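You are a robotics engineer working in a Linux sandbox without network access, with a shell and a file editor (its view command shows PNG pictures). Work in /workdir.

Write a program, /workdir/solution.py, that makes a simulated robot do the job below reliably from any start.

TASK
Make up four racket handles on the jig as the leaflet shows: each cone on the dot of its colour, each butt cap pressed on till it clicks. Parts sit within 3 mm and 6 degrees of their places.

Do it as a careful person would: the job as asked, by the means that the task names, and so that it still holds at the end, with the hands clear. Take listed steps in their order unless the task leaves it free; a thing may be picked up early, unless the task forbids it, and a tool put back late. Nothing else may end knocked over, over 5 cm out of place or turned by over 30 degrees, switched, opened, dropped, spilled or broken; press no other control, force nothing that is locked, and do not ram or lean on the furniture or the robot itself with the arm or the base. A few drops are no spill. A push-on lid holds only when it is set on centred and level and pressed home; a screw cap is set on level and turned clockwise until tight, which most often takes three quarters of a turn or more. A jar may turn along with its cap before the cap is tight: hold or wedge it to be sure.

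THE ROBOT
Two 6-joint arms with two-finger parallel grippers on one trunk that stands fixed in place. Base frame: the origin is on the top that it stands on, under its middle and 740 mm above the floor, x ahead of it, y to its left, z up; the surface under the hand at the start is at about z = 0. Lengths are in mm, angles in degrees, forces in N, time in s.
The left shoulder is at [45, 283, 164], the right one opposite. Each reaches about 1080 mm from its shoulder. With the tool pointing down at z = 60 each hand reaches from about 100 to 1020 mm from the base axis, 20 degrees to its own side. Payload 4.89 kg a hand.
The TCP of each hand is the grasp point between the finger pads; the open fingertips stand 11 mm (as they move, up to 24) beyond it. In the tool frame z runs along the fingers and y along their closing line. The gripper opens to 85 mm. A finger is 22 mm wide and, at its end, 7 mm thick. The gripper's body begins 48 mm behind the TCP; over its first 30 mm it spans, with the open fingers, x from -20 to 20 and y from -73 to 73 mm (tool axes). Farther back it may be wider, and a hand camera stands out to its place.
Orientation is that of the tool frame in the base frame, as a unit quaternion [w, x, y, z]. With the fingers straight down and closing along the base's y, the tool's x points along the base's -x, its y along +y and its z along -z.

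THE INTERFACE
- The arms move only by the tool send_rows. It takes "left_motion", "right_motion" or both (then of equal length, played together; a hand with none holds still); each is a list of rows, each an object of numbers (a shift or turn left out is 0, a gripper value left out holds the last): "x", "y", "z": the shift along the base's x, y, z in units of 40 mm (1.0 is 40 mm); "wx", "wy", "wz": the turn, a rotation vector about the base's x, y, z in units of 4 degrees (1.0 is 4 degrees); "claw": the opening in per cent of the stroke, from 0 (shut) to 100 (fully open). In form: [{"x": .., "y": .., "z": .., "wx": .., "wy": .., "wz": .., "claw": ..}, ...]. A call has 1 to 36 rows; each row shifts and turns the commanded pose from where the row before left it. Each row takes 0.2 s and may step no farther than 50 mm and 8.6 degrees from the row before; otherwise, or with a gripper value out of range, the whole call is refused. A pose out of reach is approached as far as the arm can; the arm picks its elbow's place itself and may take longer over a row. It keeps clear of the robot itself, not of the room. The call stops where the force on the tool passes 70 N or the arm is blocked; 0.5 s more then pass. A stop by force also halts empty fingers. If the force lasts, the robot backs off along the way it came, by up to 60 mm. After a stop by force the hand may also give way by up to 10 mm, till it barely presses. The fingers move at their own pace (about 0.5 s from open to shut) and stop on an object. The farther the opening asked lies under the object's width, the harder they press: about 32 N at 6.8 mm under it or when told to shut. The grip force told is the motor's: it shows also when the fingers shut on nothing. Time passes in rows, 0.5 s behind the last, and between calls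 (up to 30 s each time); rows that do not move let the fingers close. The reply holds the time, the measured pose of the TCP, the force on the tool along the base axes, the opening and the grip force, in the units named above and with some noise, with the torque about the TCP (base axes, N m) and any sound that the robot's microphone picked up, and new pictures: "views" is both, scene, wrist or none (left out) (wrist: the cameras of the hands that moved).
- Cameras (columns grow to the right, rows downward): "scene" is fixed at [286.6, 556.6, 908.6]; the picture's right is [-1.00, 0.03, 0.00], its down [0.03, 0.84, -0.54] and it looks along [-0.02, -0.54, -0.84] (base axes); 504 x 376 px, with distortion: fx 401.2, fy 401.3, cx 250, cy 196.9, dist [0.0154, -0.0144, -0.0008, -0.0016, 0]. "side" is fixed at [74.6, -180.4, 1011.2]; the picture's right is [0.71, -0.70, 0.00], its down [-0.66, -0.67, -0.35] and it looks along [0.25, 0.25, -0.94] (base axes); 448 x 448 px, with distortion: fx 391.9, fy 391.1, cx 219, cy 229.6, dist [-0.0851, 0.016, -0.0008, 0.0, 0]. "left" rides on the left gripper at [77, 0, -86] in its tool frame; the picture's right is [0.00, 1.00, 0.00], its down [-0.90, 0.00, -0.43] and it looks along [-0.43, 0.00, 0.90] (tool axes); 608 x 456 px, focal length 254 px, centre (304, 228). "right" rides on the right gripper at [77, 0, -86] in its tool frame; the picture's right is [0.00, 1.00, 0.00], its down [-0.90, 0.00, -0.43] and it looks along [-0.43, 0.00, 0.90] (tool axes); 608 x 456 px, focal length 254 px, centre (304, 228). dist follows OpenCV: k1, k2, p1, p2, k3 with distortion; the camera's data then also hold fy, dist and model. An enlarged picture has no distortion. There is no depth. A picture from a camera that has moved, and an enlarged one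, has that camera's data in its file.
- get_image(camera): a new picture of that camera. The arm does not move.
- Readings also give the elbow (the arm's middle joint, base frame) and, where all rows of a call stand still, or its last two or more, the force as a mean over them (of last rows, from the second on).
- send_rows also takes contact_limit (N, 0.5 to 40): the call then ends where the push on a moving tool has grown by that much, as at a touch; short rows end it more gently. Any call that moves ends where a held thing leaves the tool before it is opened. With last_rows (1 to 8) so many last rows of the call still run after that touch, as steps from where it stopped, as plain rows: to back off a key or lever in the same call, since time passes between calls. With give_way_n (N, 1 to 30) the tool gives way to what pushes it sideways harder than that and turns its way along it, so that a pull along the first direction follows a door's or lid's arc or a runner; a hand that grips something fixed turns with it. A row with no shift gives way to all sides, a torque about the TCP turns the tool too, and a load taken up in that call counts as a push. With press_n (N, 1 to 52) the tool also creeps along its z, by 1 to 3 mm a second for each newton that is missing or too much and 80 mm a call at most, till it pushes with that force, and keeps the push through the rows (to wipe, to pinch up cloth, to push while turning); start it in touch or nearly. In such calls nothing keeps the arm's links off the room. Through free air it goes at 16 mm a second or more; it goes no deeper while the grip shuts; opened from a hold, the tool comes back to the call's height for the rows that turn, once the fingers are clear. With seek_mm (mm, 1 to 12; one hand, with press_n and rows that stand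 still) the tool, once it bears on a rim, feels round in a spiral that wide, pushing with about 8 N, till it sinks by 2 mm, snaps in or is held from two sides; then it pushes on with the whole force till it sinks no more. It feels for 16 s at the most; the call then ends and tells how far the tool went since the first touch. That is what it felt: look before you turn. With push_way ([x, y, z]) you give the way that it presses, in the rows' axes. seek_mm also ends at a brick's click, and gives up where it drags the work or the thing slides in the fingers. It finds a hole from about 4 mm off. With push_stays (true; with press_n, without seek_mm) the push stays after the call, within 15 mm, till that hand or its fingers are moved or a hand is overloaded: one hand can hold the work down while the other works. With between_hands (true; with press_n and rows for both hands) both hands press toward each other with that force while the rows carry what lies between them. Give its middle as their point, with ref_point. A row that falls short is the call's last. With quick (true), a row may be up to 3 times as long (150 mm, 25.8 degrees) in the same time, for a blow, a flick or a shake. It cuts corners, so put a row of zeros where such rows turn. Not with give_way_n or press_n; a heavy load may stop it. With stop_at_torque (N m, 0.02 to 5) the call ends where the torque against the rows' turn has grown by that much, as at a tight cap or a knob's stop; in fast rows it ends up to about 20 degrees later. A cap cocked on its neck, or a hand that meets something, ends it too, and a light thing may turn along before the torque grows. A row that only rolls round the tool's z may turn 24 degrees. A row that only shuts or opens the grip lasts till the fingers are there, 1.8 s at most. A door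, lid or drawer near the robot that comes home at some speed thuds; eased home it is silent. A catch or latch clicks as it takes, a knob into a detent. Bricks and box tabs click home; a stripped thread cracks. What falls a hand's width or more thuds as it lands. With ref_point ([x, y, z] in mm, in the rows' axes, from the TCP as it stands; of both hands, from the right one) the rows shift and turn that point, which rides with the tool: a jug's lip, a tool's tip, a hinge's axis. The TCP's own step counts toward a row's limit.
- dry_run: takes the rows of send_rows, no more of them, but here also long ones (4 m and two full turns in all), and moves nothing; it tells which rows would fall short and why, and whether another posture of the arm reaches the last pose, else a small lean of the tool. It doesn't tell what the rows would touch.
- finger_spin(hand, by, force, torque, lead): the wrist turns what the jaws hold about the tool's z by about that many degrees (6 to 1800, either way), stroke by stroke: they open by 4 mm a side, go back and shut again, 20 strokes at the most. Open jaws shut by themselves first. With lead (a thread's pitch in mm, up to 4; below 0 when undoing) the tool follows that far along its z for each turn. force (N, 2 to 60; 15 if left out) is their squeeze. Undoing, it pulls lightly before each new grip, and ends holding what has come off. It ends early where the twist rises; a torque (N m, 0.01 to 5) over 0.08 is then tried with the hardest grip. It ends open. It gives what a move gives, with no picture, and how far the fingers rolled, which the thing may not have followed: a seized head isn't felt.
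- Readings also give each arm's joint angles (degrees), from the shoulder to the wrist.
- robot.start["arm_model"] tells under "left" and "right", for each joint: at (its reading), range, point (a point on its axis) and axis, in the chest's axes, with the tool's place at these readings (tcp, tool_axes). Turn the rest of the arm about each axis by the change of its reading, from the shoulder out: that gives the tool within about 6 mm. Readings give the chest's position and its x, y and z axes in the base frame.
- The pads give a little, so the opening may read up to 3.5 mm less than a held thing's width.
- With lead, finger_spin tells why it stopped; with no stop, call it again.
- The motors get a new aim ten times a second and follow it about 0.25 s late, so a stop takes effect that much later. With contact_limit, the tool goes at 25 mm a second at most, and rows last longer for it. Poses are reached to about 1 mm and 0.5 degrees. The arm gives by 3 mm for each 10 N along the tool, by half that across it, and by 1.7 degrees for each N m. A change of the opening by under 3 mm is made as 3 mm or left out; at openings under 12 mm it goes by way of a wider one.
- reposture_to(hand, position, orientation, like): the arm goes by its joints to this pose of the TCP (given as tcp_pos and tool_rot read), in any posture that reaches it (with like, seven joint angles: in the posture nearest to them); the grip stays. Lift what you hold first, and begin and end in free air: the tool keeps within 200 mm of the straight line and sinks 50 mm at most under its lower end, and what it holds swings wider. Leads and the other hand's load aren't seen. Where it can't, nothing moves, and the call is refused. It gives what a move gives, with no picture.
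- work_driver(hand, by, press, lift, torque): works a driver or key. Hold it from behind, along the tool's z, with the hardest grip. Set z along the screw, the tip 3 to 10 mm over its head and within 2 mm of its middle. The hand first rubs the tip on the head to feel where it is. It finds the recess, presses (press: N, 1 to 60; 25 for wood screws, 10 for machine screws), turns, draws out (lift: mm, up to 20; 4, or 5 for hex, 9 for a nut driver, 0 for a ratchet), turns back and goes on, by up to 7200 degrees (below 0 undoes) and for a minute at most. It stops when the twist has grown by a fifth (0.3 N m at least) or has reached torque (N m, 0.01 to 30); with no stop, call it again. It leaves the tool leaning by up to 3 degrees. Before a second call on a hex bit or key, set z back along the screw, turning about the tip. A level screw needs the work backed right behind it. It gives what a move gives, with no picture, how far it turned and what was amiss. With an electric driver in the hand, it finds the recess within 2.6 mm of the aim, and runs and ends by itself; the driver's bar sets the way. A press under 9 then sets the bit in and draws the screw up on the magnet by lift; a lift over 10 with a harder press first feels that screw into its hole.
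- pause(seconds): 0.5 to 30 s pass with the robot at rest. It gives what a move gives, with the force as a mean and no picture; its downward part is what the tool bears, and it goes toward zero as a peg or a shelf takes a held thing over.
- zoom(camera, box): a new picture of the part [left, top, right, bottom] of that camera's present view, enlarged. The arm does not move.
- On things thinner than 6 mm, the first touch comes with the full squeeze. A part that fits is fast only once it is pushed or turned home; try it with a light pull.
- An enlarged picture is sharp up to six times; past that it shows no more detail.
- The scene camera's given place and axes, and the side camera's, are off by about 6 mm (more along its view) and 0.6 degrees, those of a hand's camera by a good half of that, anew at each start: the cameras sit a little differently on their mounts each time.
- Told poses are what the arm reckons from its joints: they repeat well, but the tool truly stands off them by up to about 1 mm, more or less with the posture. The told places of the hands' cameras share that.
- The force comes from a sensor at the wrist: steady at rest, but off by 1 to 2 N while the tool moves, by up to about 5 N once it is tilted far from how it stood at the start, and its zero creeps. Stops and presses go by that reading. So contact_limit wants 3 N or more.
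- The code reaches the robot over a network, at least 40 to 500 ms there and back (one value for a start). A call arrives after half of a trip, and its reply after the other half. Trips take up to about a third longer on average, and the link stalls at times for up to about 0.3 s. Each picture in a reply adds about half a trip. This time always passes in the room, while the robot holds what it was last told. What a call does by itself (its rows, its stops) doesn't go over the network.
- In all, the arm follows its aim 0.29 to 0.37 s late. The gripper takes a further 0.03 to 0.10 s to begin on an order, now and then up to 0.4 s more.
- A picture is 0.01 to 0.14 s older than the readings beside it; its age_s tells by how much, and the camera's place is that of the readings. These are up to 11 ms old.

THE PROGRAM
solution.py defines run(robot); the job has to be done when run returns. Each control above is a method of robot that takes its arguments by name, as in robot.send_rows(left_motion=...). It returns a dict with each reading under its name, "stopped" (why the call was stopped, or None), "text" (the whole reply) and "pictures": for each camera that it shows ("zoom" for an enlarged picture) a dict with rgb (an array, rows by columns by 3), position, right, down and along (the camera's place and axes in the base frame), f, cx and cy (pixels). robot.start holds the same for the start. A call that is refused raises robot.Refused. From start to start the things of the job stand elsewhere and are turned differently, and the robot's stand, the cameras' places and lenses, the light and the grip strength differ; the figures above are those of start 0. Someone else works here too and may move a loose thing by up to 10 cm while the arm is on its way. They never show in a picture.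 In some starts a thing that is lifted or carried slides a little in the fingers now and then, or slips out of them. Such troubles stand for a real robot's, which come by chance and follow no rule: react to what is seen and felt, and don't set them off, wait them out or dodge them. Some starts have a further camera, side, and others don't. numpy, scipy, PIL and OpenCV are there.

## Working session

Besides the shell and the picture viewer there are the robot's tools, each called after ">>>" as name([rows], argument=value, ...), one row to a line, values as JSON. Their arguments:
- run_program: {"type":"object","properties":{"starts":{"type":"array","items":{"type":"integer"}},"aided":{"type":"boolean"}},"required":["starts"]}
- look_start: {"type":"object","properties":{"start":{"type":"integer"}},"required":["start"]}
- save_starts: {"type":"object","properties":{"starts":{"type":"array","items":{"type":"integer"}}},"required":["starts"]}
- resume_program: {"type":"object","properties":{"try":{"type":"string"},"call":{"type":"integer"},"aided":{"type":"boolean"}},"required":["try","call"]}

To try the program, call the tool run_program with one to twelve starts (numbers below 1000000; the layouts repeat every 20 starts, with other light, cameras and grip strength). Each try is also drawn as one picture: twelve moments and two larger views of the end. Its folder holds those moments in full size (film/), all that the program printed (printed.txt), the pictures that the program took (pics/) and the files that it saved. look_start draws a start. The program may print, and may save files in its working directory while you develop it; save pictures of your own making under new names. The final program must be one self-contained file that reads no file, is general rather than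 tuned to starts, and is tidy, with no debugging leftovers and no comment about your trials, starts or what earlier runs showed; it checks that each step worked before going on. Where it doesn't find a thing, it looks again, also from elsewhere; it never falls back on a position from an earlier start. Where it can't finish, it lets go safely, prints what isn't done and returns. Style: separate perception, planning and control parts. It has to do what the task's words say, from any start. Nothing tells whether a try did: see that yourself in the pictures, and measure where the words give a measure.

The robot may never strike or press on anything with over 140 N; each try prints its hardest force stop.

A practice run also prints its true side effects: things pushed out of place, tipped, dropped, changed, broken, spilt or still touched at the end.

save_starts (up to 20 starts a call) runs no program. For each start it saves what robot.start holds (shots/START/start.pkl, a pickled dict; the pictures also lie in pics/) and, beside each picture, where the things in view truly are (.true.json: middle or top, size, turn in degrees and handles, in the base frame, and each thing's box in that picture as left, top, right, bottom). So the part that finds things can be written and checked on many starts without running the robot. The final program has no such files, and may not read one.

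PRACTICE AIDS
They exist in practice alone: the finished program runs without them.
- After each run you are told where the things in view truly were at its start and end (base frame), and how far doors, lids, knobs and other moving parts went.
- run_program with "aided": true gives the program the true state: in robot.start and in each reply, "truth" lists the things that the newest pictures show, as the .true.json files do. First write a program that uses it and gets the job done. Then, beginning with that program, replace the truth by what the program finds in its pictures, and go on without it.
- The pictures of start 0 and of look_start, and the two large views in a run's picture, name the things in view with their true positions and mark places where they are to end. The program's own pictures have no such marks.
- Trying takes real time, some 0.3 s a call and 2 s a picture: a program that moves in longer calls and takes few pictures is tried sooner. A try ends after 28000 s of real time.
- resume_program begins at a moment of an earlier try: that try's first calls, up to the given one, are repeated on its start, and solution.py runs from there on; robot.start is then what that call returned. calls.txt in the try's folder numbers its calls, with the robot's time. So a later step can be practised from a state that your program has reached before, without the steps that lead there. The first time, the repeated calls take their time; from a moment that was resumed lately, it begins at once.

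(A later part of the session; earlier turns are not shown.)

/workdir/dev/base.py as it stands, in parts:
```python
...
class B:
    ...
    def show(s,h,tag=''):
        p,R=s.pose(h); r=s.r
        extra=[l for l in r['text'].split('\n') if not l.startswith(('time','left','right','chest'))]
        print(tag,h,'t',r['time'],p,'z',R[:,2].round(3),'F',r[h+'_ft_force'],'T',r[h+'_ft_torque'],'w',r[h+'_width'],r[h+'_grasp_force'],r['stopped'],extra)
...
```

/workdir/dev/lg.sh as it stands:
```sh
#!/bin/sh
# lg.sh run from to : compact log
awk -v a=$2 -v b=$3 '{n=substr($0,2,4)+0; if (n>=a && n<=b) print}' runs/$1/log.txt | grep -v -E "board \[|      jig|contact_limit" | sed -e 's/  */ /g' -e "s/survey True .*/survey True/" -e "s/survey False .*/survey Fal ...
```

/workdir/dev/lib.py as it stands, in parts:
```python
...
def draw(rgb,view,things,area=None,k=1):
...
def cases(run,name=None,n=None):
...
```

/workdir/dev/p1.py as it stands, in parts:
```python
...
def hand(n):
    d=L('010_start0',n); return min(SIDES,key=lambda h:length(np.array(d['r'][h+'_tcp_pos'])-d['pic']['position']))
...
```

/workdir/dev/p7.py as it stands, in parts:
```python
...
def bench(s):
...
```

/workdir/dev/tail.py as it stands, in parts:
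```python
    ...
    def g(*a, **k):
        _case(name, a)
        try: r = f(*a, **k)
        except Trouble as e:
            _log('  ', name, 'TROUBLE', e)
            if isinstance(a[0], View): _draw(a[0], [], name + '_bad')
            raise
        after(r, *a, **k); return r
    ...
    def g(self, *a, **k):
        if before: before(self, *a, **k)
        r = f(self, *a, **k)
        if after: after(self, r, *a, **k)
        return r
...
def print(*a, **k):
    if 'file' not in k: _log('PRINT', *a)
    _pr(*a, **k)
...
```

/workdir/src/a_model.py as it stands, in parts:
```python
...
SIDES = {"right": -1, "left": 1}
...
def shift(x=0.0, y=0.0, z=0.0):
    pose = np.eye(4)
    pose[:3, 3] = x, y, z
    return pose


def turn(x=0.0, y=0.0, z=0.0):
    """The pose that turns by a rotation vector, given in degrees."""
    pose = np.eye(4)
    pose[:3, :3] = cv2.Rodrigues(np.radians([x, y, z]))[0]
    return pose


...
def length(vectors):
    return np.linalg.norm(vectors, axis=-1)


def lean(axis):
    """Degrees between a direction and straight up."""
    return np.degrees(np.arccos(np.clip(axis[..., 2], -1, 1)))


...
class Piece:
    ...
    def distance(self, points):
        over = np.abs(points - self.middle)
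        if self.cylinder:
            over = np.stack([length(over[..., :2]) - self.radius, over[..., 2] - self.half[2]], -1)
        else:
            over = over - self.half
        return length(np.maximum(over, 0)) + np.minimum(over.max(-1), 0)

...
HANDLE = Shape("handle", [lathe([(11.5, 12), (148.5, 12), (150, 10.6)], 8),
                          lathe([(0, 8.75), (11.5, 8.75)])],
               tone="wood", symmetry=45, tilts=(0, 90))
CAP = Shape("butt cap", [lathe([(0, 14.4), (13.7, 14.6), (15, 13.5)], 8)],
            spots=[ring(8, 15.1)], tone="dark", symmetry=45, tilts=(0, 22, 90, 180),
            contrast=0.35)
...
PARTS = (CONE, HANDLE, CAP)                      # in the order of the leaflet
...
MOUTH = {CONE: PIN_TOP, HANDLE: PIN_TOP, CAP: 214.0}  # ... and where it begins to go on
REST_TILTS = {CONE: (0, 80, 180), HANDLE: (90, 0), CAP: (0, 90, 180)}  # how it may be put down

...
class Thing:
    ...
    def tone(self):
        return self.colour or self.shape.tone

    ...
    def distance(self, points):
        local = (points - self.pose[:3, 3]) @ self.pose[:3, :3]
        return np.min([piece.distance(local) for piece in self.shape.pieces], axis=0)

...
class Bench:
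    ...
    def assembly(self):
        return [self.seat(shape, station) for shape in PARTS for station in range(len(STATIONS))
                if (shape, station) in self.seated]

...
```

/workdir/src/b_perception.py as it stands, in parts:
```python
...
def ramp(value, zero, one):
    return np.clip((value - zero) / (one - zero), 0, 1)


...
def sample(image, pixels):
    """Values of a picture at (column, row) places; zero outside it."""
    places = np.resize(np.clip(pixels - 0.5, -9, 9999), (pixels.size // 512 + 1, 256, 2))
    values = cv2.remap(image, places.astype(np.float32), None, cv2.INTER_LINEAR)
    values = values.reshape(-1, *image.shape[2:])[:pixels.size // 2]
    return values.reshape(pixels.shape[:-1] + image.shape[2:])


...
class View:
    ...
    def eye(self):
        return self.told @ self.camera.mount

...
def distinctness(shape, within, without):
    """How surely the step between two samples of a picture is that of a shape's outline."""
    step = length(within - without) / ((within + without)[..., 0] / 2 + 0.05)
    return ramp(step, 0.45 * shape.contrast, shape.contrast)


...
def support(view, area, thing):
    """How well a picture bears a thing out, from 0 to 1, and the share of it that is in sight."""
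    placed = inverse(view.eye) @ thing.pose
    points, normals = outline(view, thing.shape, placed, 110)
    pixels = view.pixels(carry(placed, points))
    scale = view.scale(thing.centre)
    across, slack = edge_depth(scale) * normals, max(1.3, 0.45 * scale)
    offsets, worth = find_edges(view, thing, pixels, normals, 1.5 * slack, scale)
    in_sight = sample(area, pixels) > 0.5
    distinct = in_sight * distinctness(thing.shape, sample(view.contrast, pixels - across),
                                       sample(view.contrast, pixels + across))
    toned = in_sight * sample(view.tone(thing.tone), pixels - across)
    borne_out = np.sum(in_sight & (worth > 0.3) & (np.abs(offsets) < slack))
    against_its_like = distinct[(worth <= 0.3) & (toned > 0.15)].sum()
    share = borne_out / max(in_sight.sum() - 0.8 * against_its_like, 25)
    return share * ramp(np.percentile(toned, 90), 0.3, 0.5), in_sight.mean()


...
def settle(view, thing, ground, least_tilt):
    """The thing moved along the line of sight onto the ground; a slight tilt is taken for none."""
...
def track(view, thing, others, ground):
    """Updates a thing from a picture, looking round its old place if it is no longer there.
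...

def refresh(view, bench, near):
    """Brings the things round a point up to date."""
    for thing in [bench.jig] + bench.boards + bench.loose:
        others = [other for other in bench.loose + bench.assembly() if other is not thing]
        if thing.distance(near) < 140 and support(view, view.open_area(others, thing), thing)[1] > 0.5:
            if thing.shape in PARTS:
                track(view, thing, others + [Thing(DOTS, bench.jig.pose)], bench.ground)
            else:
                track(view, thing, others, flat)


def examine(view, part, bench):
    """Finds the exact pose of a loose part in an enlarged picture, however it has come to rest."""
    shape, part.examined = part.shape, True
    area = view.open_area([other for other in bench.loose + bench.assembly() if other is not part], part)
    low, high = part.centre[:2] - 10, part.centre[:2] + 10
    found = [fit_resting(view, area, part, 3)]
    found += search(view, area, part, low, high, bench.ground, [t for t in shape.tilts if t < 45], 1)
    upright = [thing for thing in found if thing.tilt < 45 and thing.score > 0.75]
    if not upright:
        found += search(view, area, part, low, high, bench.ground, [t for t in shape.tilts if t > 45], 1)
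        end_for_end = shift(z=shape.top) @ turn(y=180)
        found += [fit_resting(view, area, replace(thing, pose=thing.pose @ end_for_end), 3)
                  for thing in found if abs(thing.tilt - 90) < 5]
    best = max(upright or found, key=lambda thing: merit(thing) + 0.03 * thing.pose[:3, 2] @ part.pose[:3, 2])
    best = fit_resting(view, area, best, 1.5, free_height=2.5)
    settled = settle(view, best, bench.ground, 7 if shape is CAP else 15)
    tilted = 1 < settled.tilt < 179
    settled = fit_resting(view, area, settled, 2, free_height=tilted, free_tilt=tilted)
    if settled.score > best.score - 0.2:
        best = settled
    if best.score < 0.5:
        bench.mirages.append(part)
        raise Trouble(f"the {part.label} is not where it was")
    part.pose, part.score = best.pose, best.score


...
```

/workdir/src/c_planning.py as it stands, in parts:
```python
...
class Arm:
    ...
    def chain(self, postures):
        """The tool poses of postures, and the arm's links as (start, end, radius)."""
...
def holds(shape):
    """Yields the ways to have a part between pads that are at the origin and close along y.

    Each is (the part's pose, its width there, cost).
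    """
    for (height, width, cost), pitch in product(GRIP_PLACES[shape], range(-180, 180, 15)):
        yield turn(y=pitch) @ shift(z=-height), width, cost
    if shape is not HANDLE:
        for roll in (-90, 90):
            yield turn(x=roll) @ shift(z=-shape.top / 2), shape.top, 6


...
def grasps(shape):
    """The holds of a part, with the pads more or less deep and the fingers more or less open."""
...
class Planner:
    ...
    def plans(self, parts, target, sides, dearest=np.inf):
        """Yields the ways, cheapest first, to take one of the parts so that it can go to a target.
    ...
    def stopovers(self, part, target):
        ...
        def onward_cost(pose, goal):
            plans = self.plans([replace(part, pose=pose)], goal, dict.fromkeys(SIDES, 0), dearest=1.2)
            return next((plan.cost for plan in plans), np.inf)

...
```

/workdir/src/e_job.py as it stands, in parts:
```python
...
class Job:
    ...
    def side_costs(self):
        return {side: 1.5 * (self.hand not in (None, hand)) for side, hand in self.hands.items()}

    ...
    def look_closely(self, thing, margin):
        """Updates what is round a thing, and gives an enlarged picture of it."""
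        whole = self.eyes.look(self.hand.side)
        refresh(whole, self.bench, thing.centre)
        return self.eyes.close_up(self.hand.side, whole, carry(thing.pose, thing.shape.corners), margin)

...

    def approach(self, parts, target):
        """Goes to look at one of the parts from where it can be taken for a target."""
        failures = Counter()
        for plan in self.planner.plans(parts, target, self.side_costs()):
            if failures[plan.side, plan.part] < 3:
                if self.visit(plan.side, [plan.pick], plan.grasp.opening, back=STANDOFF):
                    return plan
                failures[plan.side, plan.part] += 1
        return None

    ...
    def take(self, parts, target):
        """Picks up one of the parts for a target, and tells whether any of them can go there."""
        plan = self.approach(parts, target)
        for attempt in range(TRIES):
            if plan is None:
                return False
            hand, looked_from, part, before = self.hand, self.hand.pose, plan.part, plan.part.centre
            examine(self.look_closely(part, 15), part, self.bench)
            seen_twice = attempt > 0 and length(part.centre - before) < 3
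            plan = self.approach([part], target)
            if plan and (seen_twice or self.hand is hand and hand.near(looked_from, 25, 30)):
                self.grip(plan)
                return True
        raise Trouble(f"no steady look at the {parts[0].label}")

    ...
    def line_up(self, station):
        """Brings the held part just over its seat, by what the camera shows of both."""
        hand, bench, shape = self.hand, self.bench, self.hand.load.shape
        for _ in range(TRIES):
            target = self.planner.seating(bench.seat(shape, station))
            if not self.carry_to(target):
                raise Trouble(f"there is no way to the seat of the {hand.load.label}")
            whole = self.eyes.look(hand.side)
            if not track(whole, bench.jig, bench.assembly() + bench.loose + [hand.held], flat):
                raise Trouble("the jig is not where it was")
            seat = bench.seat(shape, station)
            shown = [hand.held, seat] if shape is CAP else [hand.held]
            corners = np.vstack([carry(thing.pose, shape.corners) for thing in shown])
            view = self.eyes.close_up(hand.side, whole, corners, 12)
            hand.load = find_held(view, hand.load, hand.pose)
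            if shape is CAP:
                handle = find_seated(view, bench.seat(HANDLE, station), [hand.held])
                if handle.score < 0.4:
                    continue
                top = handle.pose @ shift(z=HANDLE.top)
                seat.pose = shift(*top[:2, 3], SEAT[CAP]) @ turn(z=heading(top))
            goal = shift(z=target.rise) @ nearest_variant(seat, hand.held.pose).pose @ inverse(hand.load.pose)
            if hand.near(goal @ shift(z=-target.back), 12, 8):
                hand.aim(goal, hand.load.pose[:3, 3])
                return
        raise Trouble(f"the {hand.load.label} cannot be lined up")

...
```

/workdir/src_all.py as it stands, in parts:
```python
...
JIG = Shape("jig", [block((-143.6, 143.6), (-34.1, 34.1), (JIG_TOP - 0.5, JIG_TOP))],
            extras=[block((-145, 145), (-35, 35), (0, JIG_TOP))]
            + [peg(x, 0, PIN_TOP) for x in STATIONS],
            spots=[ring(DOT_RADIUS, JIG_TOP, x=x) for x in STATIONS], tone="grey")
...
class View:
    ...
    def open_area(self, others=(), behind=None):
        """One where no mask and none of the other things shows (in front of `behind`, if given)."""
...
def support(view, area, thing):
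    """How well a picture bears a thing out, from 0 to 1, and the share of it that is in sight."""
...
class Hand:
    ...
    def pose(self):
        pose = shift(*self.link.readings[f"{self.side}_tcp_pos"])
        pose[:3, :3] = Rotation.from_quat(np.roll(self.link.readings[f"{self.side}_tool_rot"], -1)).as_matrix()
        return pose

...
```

```bash
cd /workdir && export OMP_NUM_THREADS=1 && grep -n -B6 "fell short" runs/020_start39/log.txt | cut -c1-330; sh dev/lg.sh 020_start35 300 1000 | grep -B24 -E "does not go on" | cut -c1-200; sh dev/lg.sh 020_start35 300 1000 | grep -B6 -E "have missed" | cut -c1-200;  sh dev/lg.sh 020_start30 50 1000 | grep -B5 -E "have missed|not where" | cut -c1-200; python - <<'EOF'
import sys
sys.path.insert(0,'dev'); from lib import *
ims=[]
for n in (355,366,396,407):
    for name,n,a,tr in cases('020_start20','track',n):
        if a[1].shape is JIG:
            v=a[0]; area=v.open_area(a[2],behind=a[1]); print(n,support(v,area,a[1])); ims.append(draw(v.rgb,v,[a[1]],area))
cv2.imwrite('v/a.png',np.vstack([np.hstack(ims[:2]),np.hstack(ims[2:])]))
EOF
```

```text
391-[787 2324s]   plan right c4.0 g0 open44 lean3 pick3.6 [227.  154.9  36.4]
392-[796 2355s]      right {'contact_limit': 5} [405.3, 315.1, 37.5] F [0.8, 1.1, 1.6] w 29.3 stopped in row 20 (right hand): the force on the tool changed by as mu []
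393-[797 2357s]      right {'contact_limit': 5} [405.3, 315.2, 37.5] F [0.8, 1.2, 1.5] w 29.3 stopped in row 4 (right hand): the force on the tool changed by as muc []
394-[799 2362s]   plan None
395-[804 2367s]   examine butt cap [407.4 315.9  14.8] h129.4 t87.6 s1.00 ERR [ 0.4  0.9 -0.2] yaw -18.6 tilt 88
396-[804 2367s]   plan None
397:[808 2378s] PRINT Trouble: the right arm did not get there: it fell short
[398 1251s] plan left c18.4 g5.2 open39 lean43 pick8.5 [403.1 197.9 38.8]
[404 1265s] DROP handle [360.2 125.5 121.4]
[405 1267s] left {} [386.1, 152.4, 150.0] F [1.1, 0.8, -0.6] w 50.8 ['heard: thud']
[405 1267s] PRINT Trouble: the handle has slipped out of the fingers
[418 1306s] survey True
[418 1306s] handle [388.3 121.1 20. ] h33.2 t89.7 s0.92 ERR [-0.7 0.1 0. ] yaw 9.2 tilt 90
[418 1306s] butt cap [ 370.8 -432.2 11.6] h18.8 t16.7 s0.99 ERR [ 1.8 0.8 -0.4] yaw 8.8 tilt 18
[418 1306s] == handle 2
[422 1322s] plan right c16.9 g5.5 open39 lean45 pick6.0 [378.6 96.6 37. ]
[424 1324s] examine handle [389.4 120.7 15.8] h-115.2 t91.1 s0.85 ERR [ 0.4 -0.3 -4.2] yaw -4.2 tilt 90
[426 1326s] plan right c17.6 g5.5 open39 lean46 pick7.2 [380. 96.4 33.4]
[433 1348s] track True jig [ 317.5 -114.3 25.8] h26.6 t0.0 s0.98 ERR [ -0.5 -0.3 -35.2] yaw 0.6 tilt 0 moved [-0.1 1.4 0. ]
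[434 1350s] held handle [341.5 -83.4 215.3] h-64.0 t7.1 s0.77 ERR [-0.5 -0.4 -2.7] yaw -0.0 tilt 2 moved [12. 1. -7.] [ 0.5 -7.1 -0.3]
[435 1353s] lower from [348.8 -98.7 128.9] t0.2
[437 1365s] lower False [349.1 -98.7 118.9] F [-0.5, -0.1, -1.6]
[442 1374s] held handle [343.6 -89.4 213.7] h-63.3 t0.3 s0.60 ERR [ 0.6 -1.4 -8.3] yaw -0.3 tilt 6 moved [2.5 0.3 5.8] [ 0.2 -0.1 -0.1]
[443 1377s] lower from [349.5 -98.8 129.4] t0.3
[445 1385s] lower False [349.6 -98.7 112.9] F [-0.3, -1.0, -1.4]
[450 1395s] held handle [343.1 -86.8 214.7] h-63.5 t5.3 s0.61 ERR [ 0.1 0.2 -13.3] yaw -0.5 tilt 6 moved [10. 0.3 -1. ] [ 0.4 -5.7 -0.2]
[451 1398s] lower from [349.4 -98.5 129.2] t0.0
[454 1412s] lower False [349.1 -98.7 97.6] F [-0.4, 0.5, -0.1]
[459 1423s] held handle [345.6 -91.2 228.7] h-63.1 t1.9 s0.71 ERR [ 0.6 -1.2 -6.3] yaw -0.1 tilt 12 moved [-6.7 -1.1 -4.1] [-1. 1.2 0.6]
[460 1425s] lower from [349.7 -98.8 128.5] t0.5
[463 1439s] lower False [349.9 -98.5 104.4] F [-0.5, 0.2, -0.7]
[464 1443s] PRINT Trouble: the handle does not go on
[791 2503s] plan right c2.0 g0 open44 lean2 pick1.2 [256.9 91.4 36.3]
[803 2568s] plan None
[808 2573s] examine butt cap [ 449.3 -344.8 22.8] h148.3 t87.9 s1.00 ERR [ 1.3 -0.8 -0.2] yaw -1.7 tilt 88
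[811 2581s] plan right c12.9 g0.5 open44 lean58 pick8.4 [ 462.3 -352.2 39.2]
[813 2582s] examine butt cap [ 450. -345.2 21.6] h161.3 t87.7 s1.00 ERR [ 2. -1.2 -1.4] yaw 11.3 tilt 88
[815 2585s] plan right c12.8 g0.5 open44 lean58 pick8.9 [ 462.8 -352.8 38.1]
[824 2601s] PRINT Trouble: the fingers have missed the butt cap
[130 341s] == cone 3
[132 345s] plan right c2.3 g0 open40 lean1 pick1.2 [ 455. -174.3 65.3]
[133 346s] track True butt cap [ 361.5 -122.6 15.5] h34.8 t0.0 s0.98 ERR [-0.5 -1.6 -0.5] yaw -0.2 tilt 0 moved [-3. -4.3 8. ]
[134 347s] examine green cone [ 455.3 -175.5 32.6] h-14.8 t0.0 s1.00 ERR [ 1.3 -1.5 -0.4] yaw -12.8 tilt 0
[136 349s] plan right c1.9 g0 open40 lean0 pick1.3 [ 455.3 -175.5 65.3]
[142 360s] PRINT Trouble: the fingers have missed the green cone
--
[386 1115s] lower True [339.4 141.5 63.2] F [0.8, 0.8, 0.6]
[390 1122s] seated handle [339.3 141.6 138.7] h56.2 t0.2 s1.00 ERR [-0.7 0.6 -0.3] yaw 0.2 tilt 0 off [ 0.5 -0.1 -0.3]
[390 1122s] == handle 0
[392 1127s] plan left c2.1 g0 open39 lean0 pick1.1 [409.5 365.1 148.2]
[393 1128s] track False handle [409. 365.3 83. ] h10.4 t0.5 s0.82 ERR [62. 99.3 63. ] yaw -21.6 tilt 90 moved [0. 0. 0.]
[394 1129s] examine TROUBLE the handle is not where it was
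[394 1129s] PRINT Trouble: the handle is not where it was
355 (np.float64(0.2893401015228426), np.float64(0.5969696969696969))
366 (np.float64(0.0), np.float64(0.08181818181818182))
396 (np.float64(0.8687782805429864), np.float64(0.6696969696969697))
407 (np.float64(0.0), np.float64(0.08181818181818182))
```

View /workdir/v/a.png

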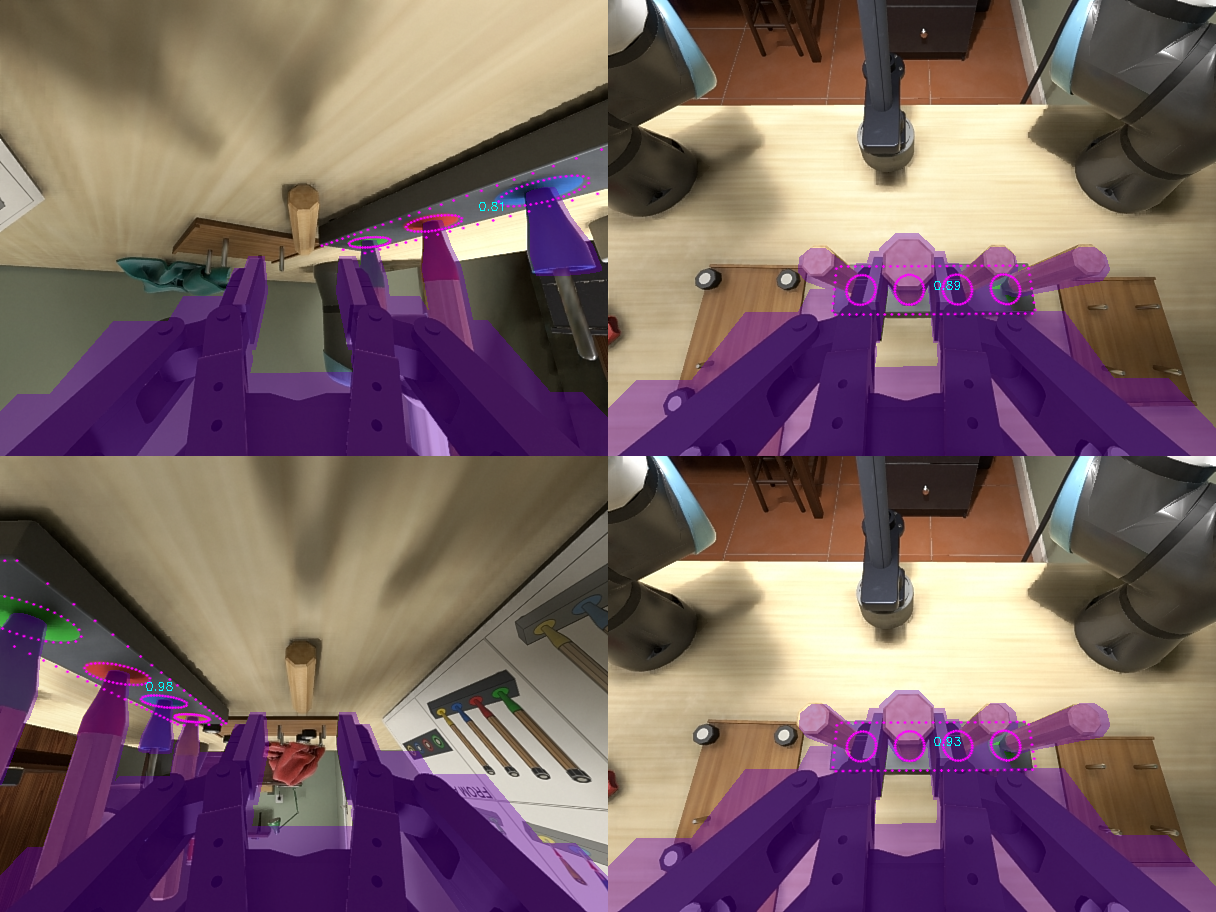

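```bash
cd /workdir && export OMP_NUM_THREADS=1 && cat v/p7.txt | grep -E "NO|FAIL|cal" | head; python - <<'EOF'
import sys
sys.path.insert(0,'dev'); from sub import sub
sub('src/a_model.py',[("tilts=(0, 22, 90, 180),","tilts=(0, 22, 88, 180),"),("CAP: (0, 90, 180)}","CAP: (0, 88, 180)}")])
sub('src/b_perception.py',[
('''def refresh(view, bench, near):
    """Brings the things round a point up to date."""
    for thing in [bench.jig] + bench.boards + bench.loose:
        others = [other for other in bench.loose + bench.assembly() if other is not thing]
        if thing.distance(near) < 140 and support(view, view.open_area(others, thing), thing)[1] > 0.5:
''','''def in_sight(view, thing, others):
    """The share of a thing's outline that a picture can show."""
    return support(view, view.open_area(others, behind=thing), thing)[1]


def refresh(view, bench, focus):
    """Brings a thing up to date, and those round it that are seen well enough from above."""
    for thing in [bench.jig] + bench.boards + bench.loose:
        others = [other for other in bench.loose + bench.assembly() if other is not thing]
        sight = view.eye[:3, 3] - thing.centre
        near = thing.distance(focus.centre) < 140 and lean(sight / length(sight)) < 58
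        if (near or thing is focus) and in_sight(view, thing, others) > 0.5:
'''),
('''    in_sight = sample(area, pixels) > 0.5
    distinct = in_sight * distinctness(thing.shape, sample(view.contrast, pixels - across),
                                       sample(view.contrast, pixels + across))
    toned = in_sight * sample(view.tone(thing.tone), pixels - across)
    borne_out = np.sum(in_sight & (worth > 0.3) & (np.abs(offsets) < slack))
    against_its_like = distinct[(worth <= 0.3) & (toned > 0.15)].sum()
    share = borne_out / max(in_sight.sum() - 0.8 * against_its_like, 25)
    return share * ramp(np.percentile(toned, 90), 0.3, 0.5), in_sight.mean()
''','''    shown = sample(area, pixels) > 0.5
    distinct = shown * distinctness(thing.shape, sample(view.contrast, pixels - across),
                                    sample(view.contrast, pixels + across))
    toned = shown * sample(view.tone(thing.tone), pixels - across)
    borne_out = np.sum(shown & (worth > 0.3) & (np.abs(offsets) < slack))
    against_its_like = distinct[(worth <= 0.3) & (toned > 0.15)].sum()
    share = borne_out / max(shown.sum() - 0.8 * against_its_like, 25)
    return share * ramp(np.percentile(toned, 90), 0.3, 0.5), shown.mean()
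'''),
('''    if settled.score > best.score - 0.2:
        best = settled
''','''    if settled.score > best.score - 0.2:
        best = settle(view, settled, bench.ground, 1) if shape is CAP else settled
'''),
])
sub('src/c_planning.py',[
('''        yield turn(y=pitch) @ shift(z=-height), width, cost
''','''        seen_end_on = shape is HANDLE and -60 <= pitch <= -30
        yield turn(y=pitch) @ shift(z=-height), width, cost + 3 * seen_end_on
'''),
('''dict.fromkeys(SIDES, 0), dearest=1.2)''','''dict.fromkeys(SIDES, 0), dearest=4)'''),
])
sub('src/e_job.py',[
("        refresh(whole, self.bench, thing.centre)\n","        refresh(whole, self.bench, thing)\n"),
('''            if not track(whole, bench.jig, bench.assembly() + bench.loose + [hand.held], flat):
''','''            others = bench.assembly() + bench.loose + [hand.held]
            if in_sight(whole, bench.jig, others) > 0.25 and not track(whole, bench.jig, others, flat):
'''),
('''            hand, looked_from, part, before = self.hand, self.hand.pose, plan.part, plan.part.centre
            examine(self.look_closely(part, 15), part, self.bench)
            seen_twice = attempt > 0 and length(part.centre - before) < 3
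            plan = self.approach([part], target)
            if plan and (seen_twice or self.hand is hand and hand.near(looked_from, 25, 30)):
''','''            hand, looked_from, part, before = self.hand, self.hand.pose, plan.part, replace(plan.part)
            examine(self.look_closely(part, 15), part, self.bench)
            move = part.centre - before.centre
            confirmed = length(move) < 3 and part.pose[:3, 2] @ before.pose[:3, 2] > 0.99
            same = replace(plan, pick=replace(plan.pick, tool=shift(*move) @ plan.pick.tool))
            plan = self.approach([part], target) or (same if confirmed else None)
            if plan and (confirmed and attempt > 0 or self.hand is hand and hand.near(looked_from, 25, 30)):
'''),
])
EOF
python - <<'EOF'
import sys
sys.path.insert(0,'/workdir/dev'); from lib import *
for s in PARTS: print(s.name,len(grasps(s)),[(d,sum(g.cost<=d for g in grasps(s))) for d in (1.2,2.7,3.5,4,4.2)])
EOF
cat v/p7.txt | tail -12
```

```text
cone 828 [(1.2, 144), (2.7, 288), (3.5, 288), (4, 312), (4.2, 312)]
handle 744 [(1.2, 88), (2.7, 176), (3.5, 185), (4, 206), (4.2, 212)]
butt cap 312 [(1.2, 144), (2.7, 288), (3.5, 288), (4, 288), (4.2, 288)]
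== 3
   cone l c2 l0/0 1/0s 1/0s  | l c2 l0/0 1/0s 1/0s  | l c3 l0/0 1/0s 1/0s  | l c3 l0/0 1/0s 1/0s 
   hand l c2 l0/0 1/0s 1/0s  | l c3 l0/0 1/0s 2/1s  | l c2 l0/0 1/0s 1/0s  | l c4 l15/15 1/0s 1/0s 
   butt l c4 l0/0 1/0s 1/0s rl | l c3 l0/0 1/0s 1/0s rl | l c6 l0/0 1/0s 1/0s rl | l c5 l3/15 1/0s 1/0s rl
== 4
   cone l c2 l0/0 1/0s 1/0s  | l c2 l0/0 1/0s 1/0s  | l c2 l0/0 1/0s 1/0s  | l c3 l0/0 1/0s 1/0s 
   hand l c4 l0/0 1/0s 1/0s  | r c4 l0/0 2/4s 1/0s  | r c4 l15/15 1/0s 2/0s  | r c3 l15/15 1/0s 1/0s 
   butt l c5 l0/0 2/2s 1/0s rl | l c3 l0/0 1/0s 2/0s rl | l c4 l0/0 1/0s 1/0s rl | r c8 l6/15 2/0s 2/1s rl
== 5
   cone l c2 l0/0 1/0s 1/0s  | l c2 l0/0 1/0s 1/0s  | l c2 l0/0 1/0s 1/0s  | l c2 l0/0 1/0s 1/0s 
   hand l c3 l0/0 1/0s 1/0s  | l c3 l0/0 1/0s 2/0s  | l c2 l0/0 1/0s 1/0s  | l c4 l15/15 1/0s 1/0s 
   butt l c3 l0/0 2/0s 2/0s rl | l c3 l0/0 1/0s 1/0s rl | l c5 l0/0 1/0s 1/0s rl | l c7 l5/15 1/0s 1/0s rl
```

```bash
cd /workdir && export OMP_NUM_THREADS=1 && python - <<'EOF'
import sys
sys.path.insert(0,'dev'); from sub import sub
sub('src/c_planning.py',[('''dict.fromkeys(SIDES, 0), dearest=4)''','''dict.fromkeys(SIDES, 0), dearest=1.2)''')])
sub('src/e_job.py',[
('''    def approach(self, parts, target):
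        """Goes to look at one of the parts from where it can be taken for a target."""
        failures = Counter()
        for plan in self.planner.plans(parts, target, self.side_costs()):
''','''    def approach(self, parts, target, spare_plans=()):
        """Goes to look at one of the parts from where it can be taken for a target."""
        failures = Counter()
        for plan in chain(self.planner.plans(parts, target, self.side_costs()), spare_plans):
'''),
('''            plan = self.approach([part], target) or (same if confirmed else None)
''','''            plan = self.approach([part], target, [same] if confirmed else [])
'''),
])
EOF
./build.sh; cp -r src dev/src_021
```

```text
2013 solution.py
```

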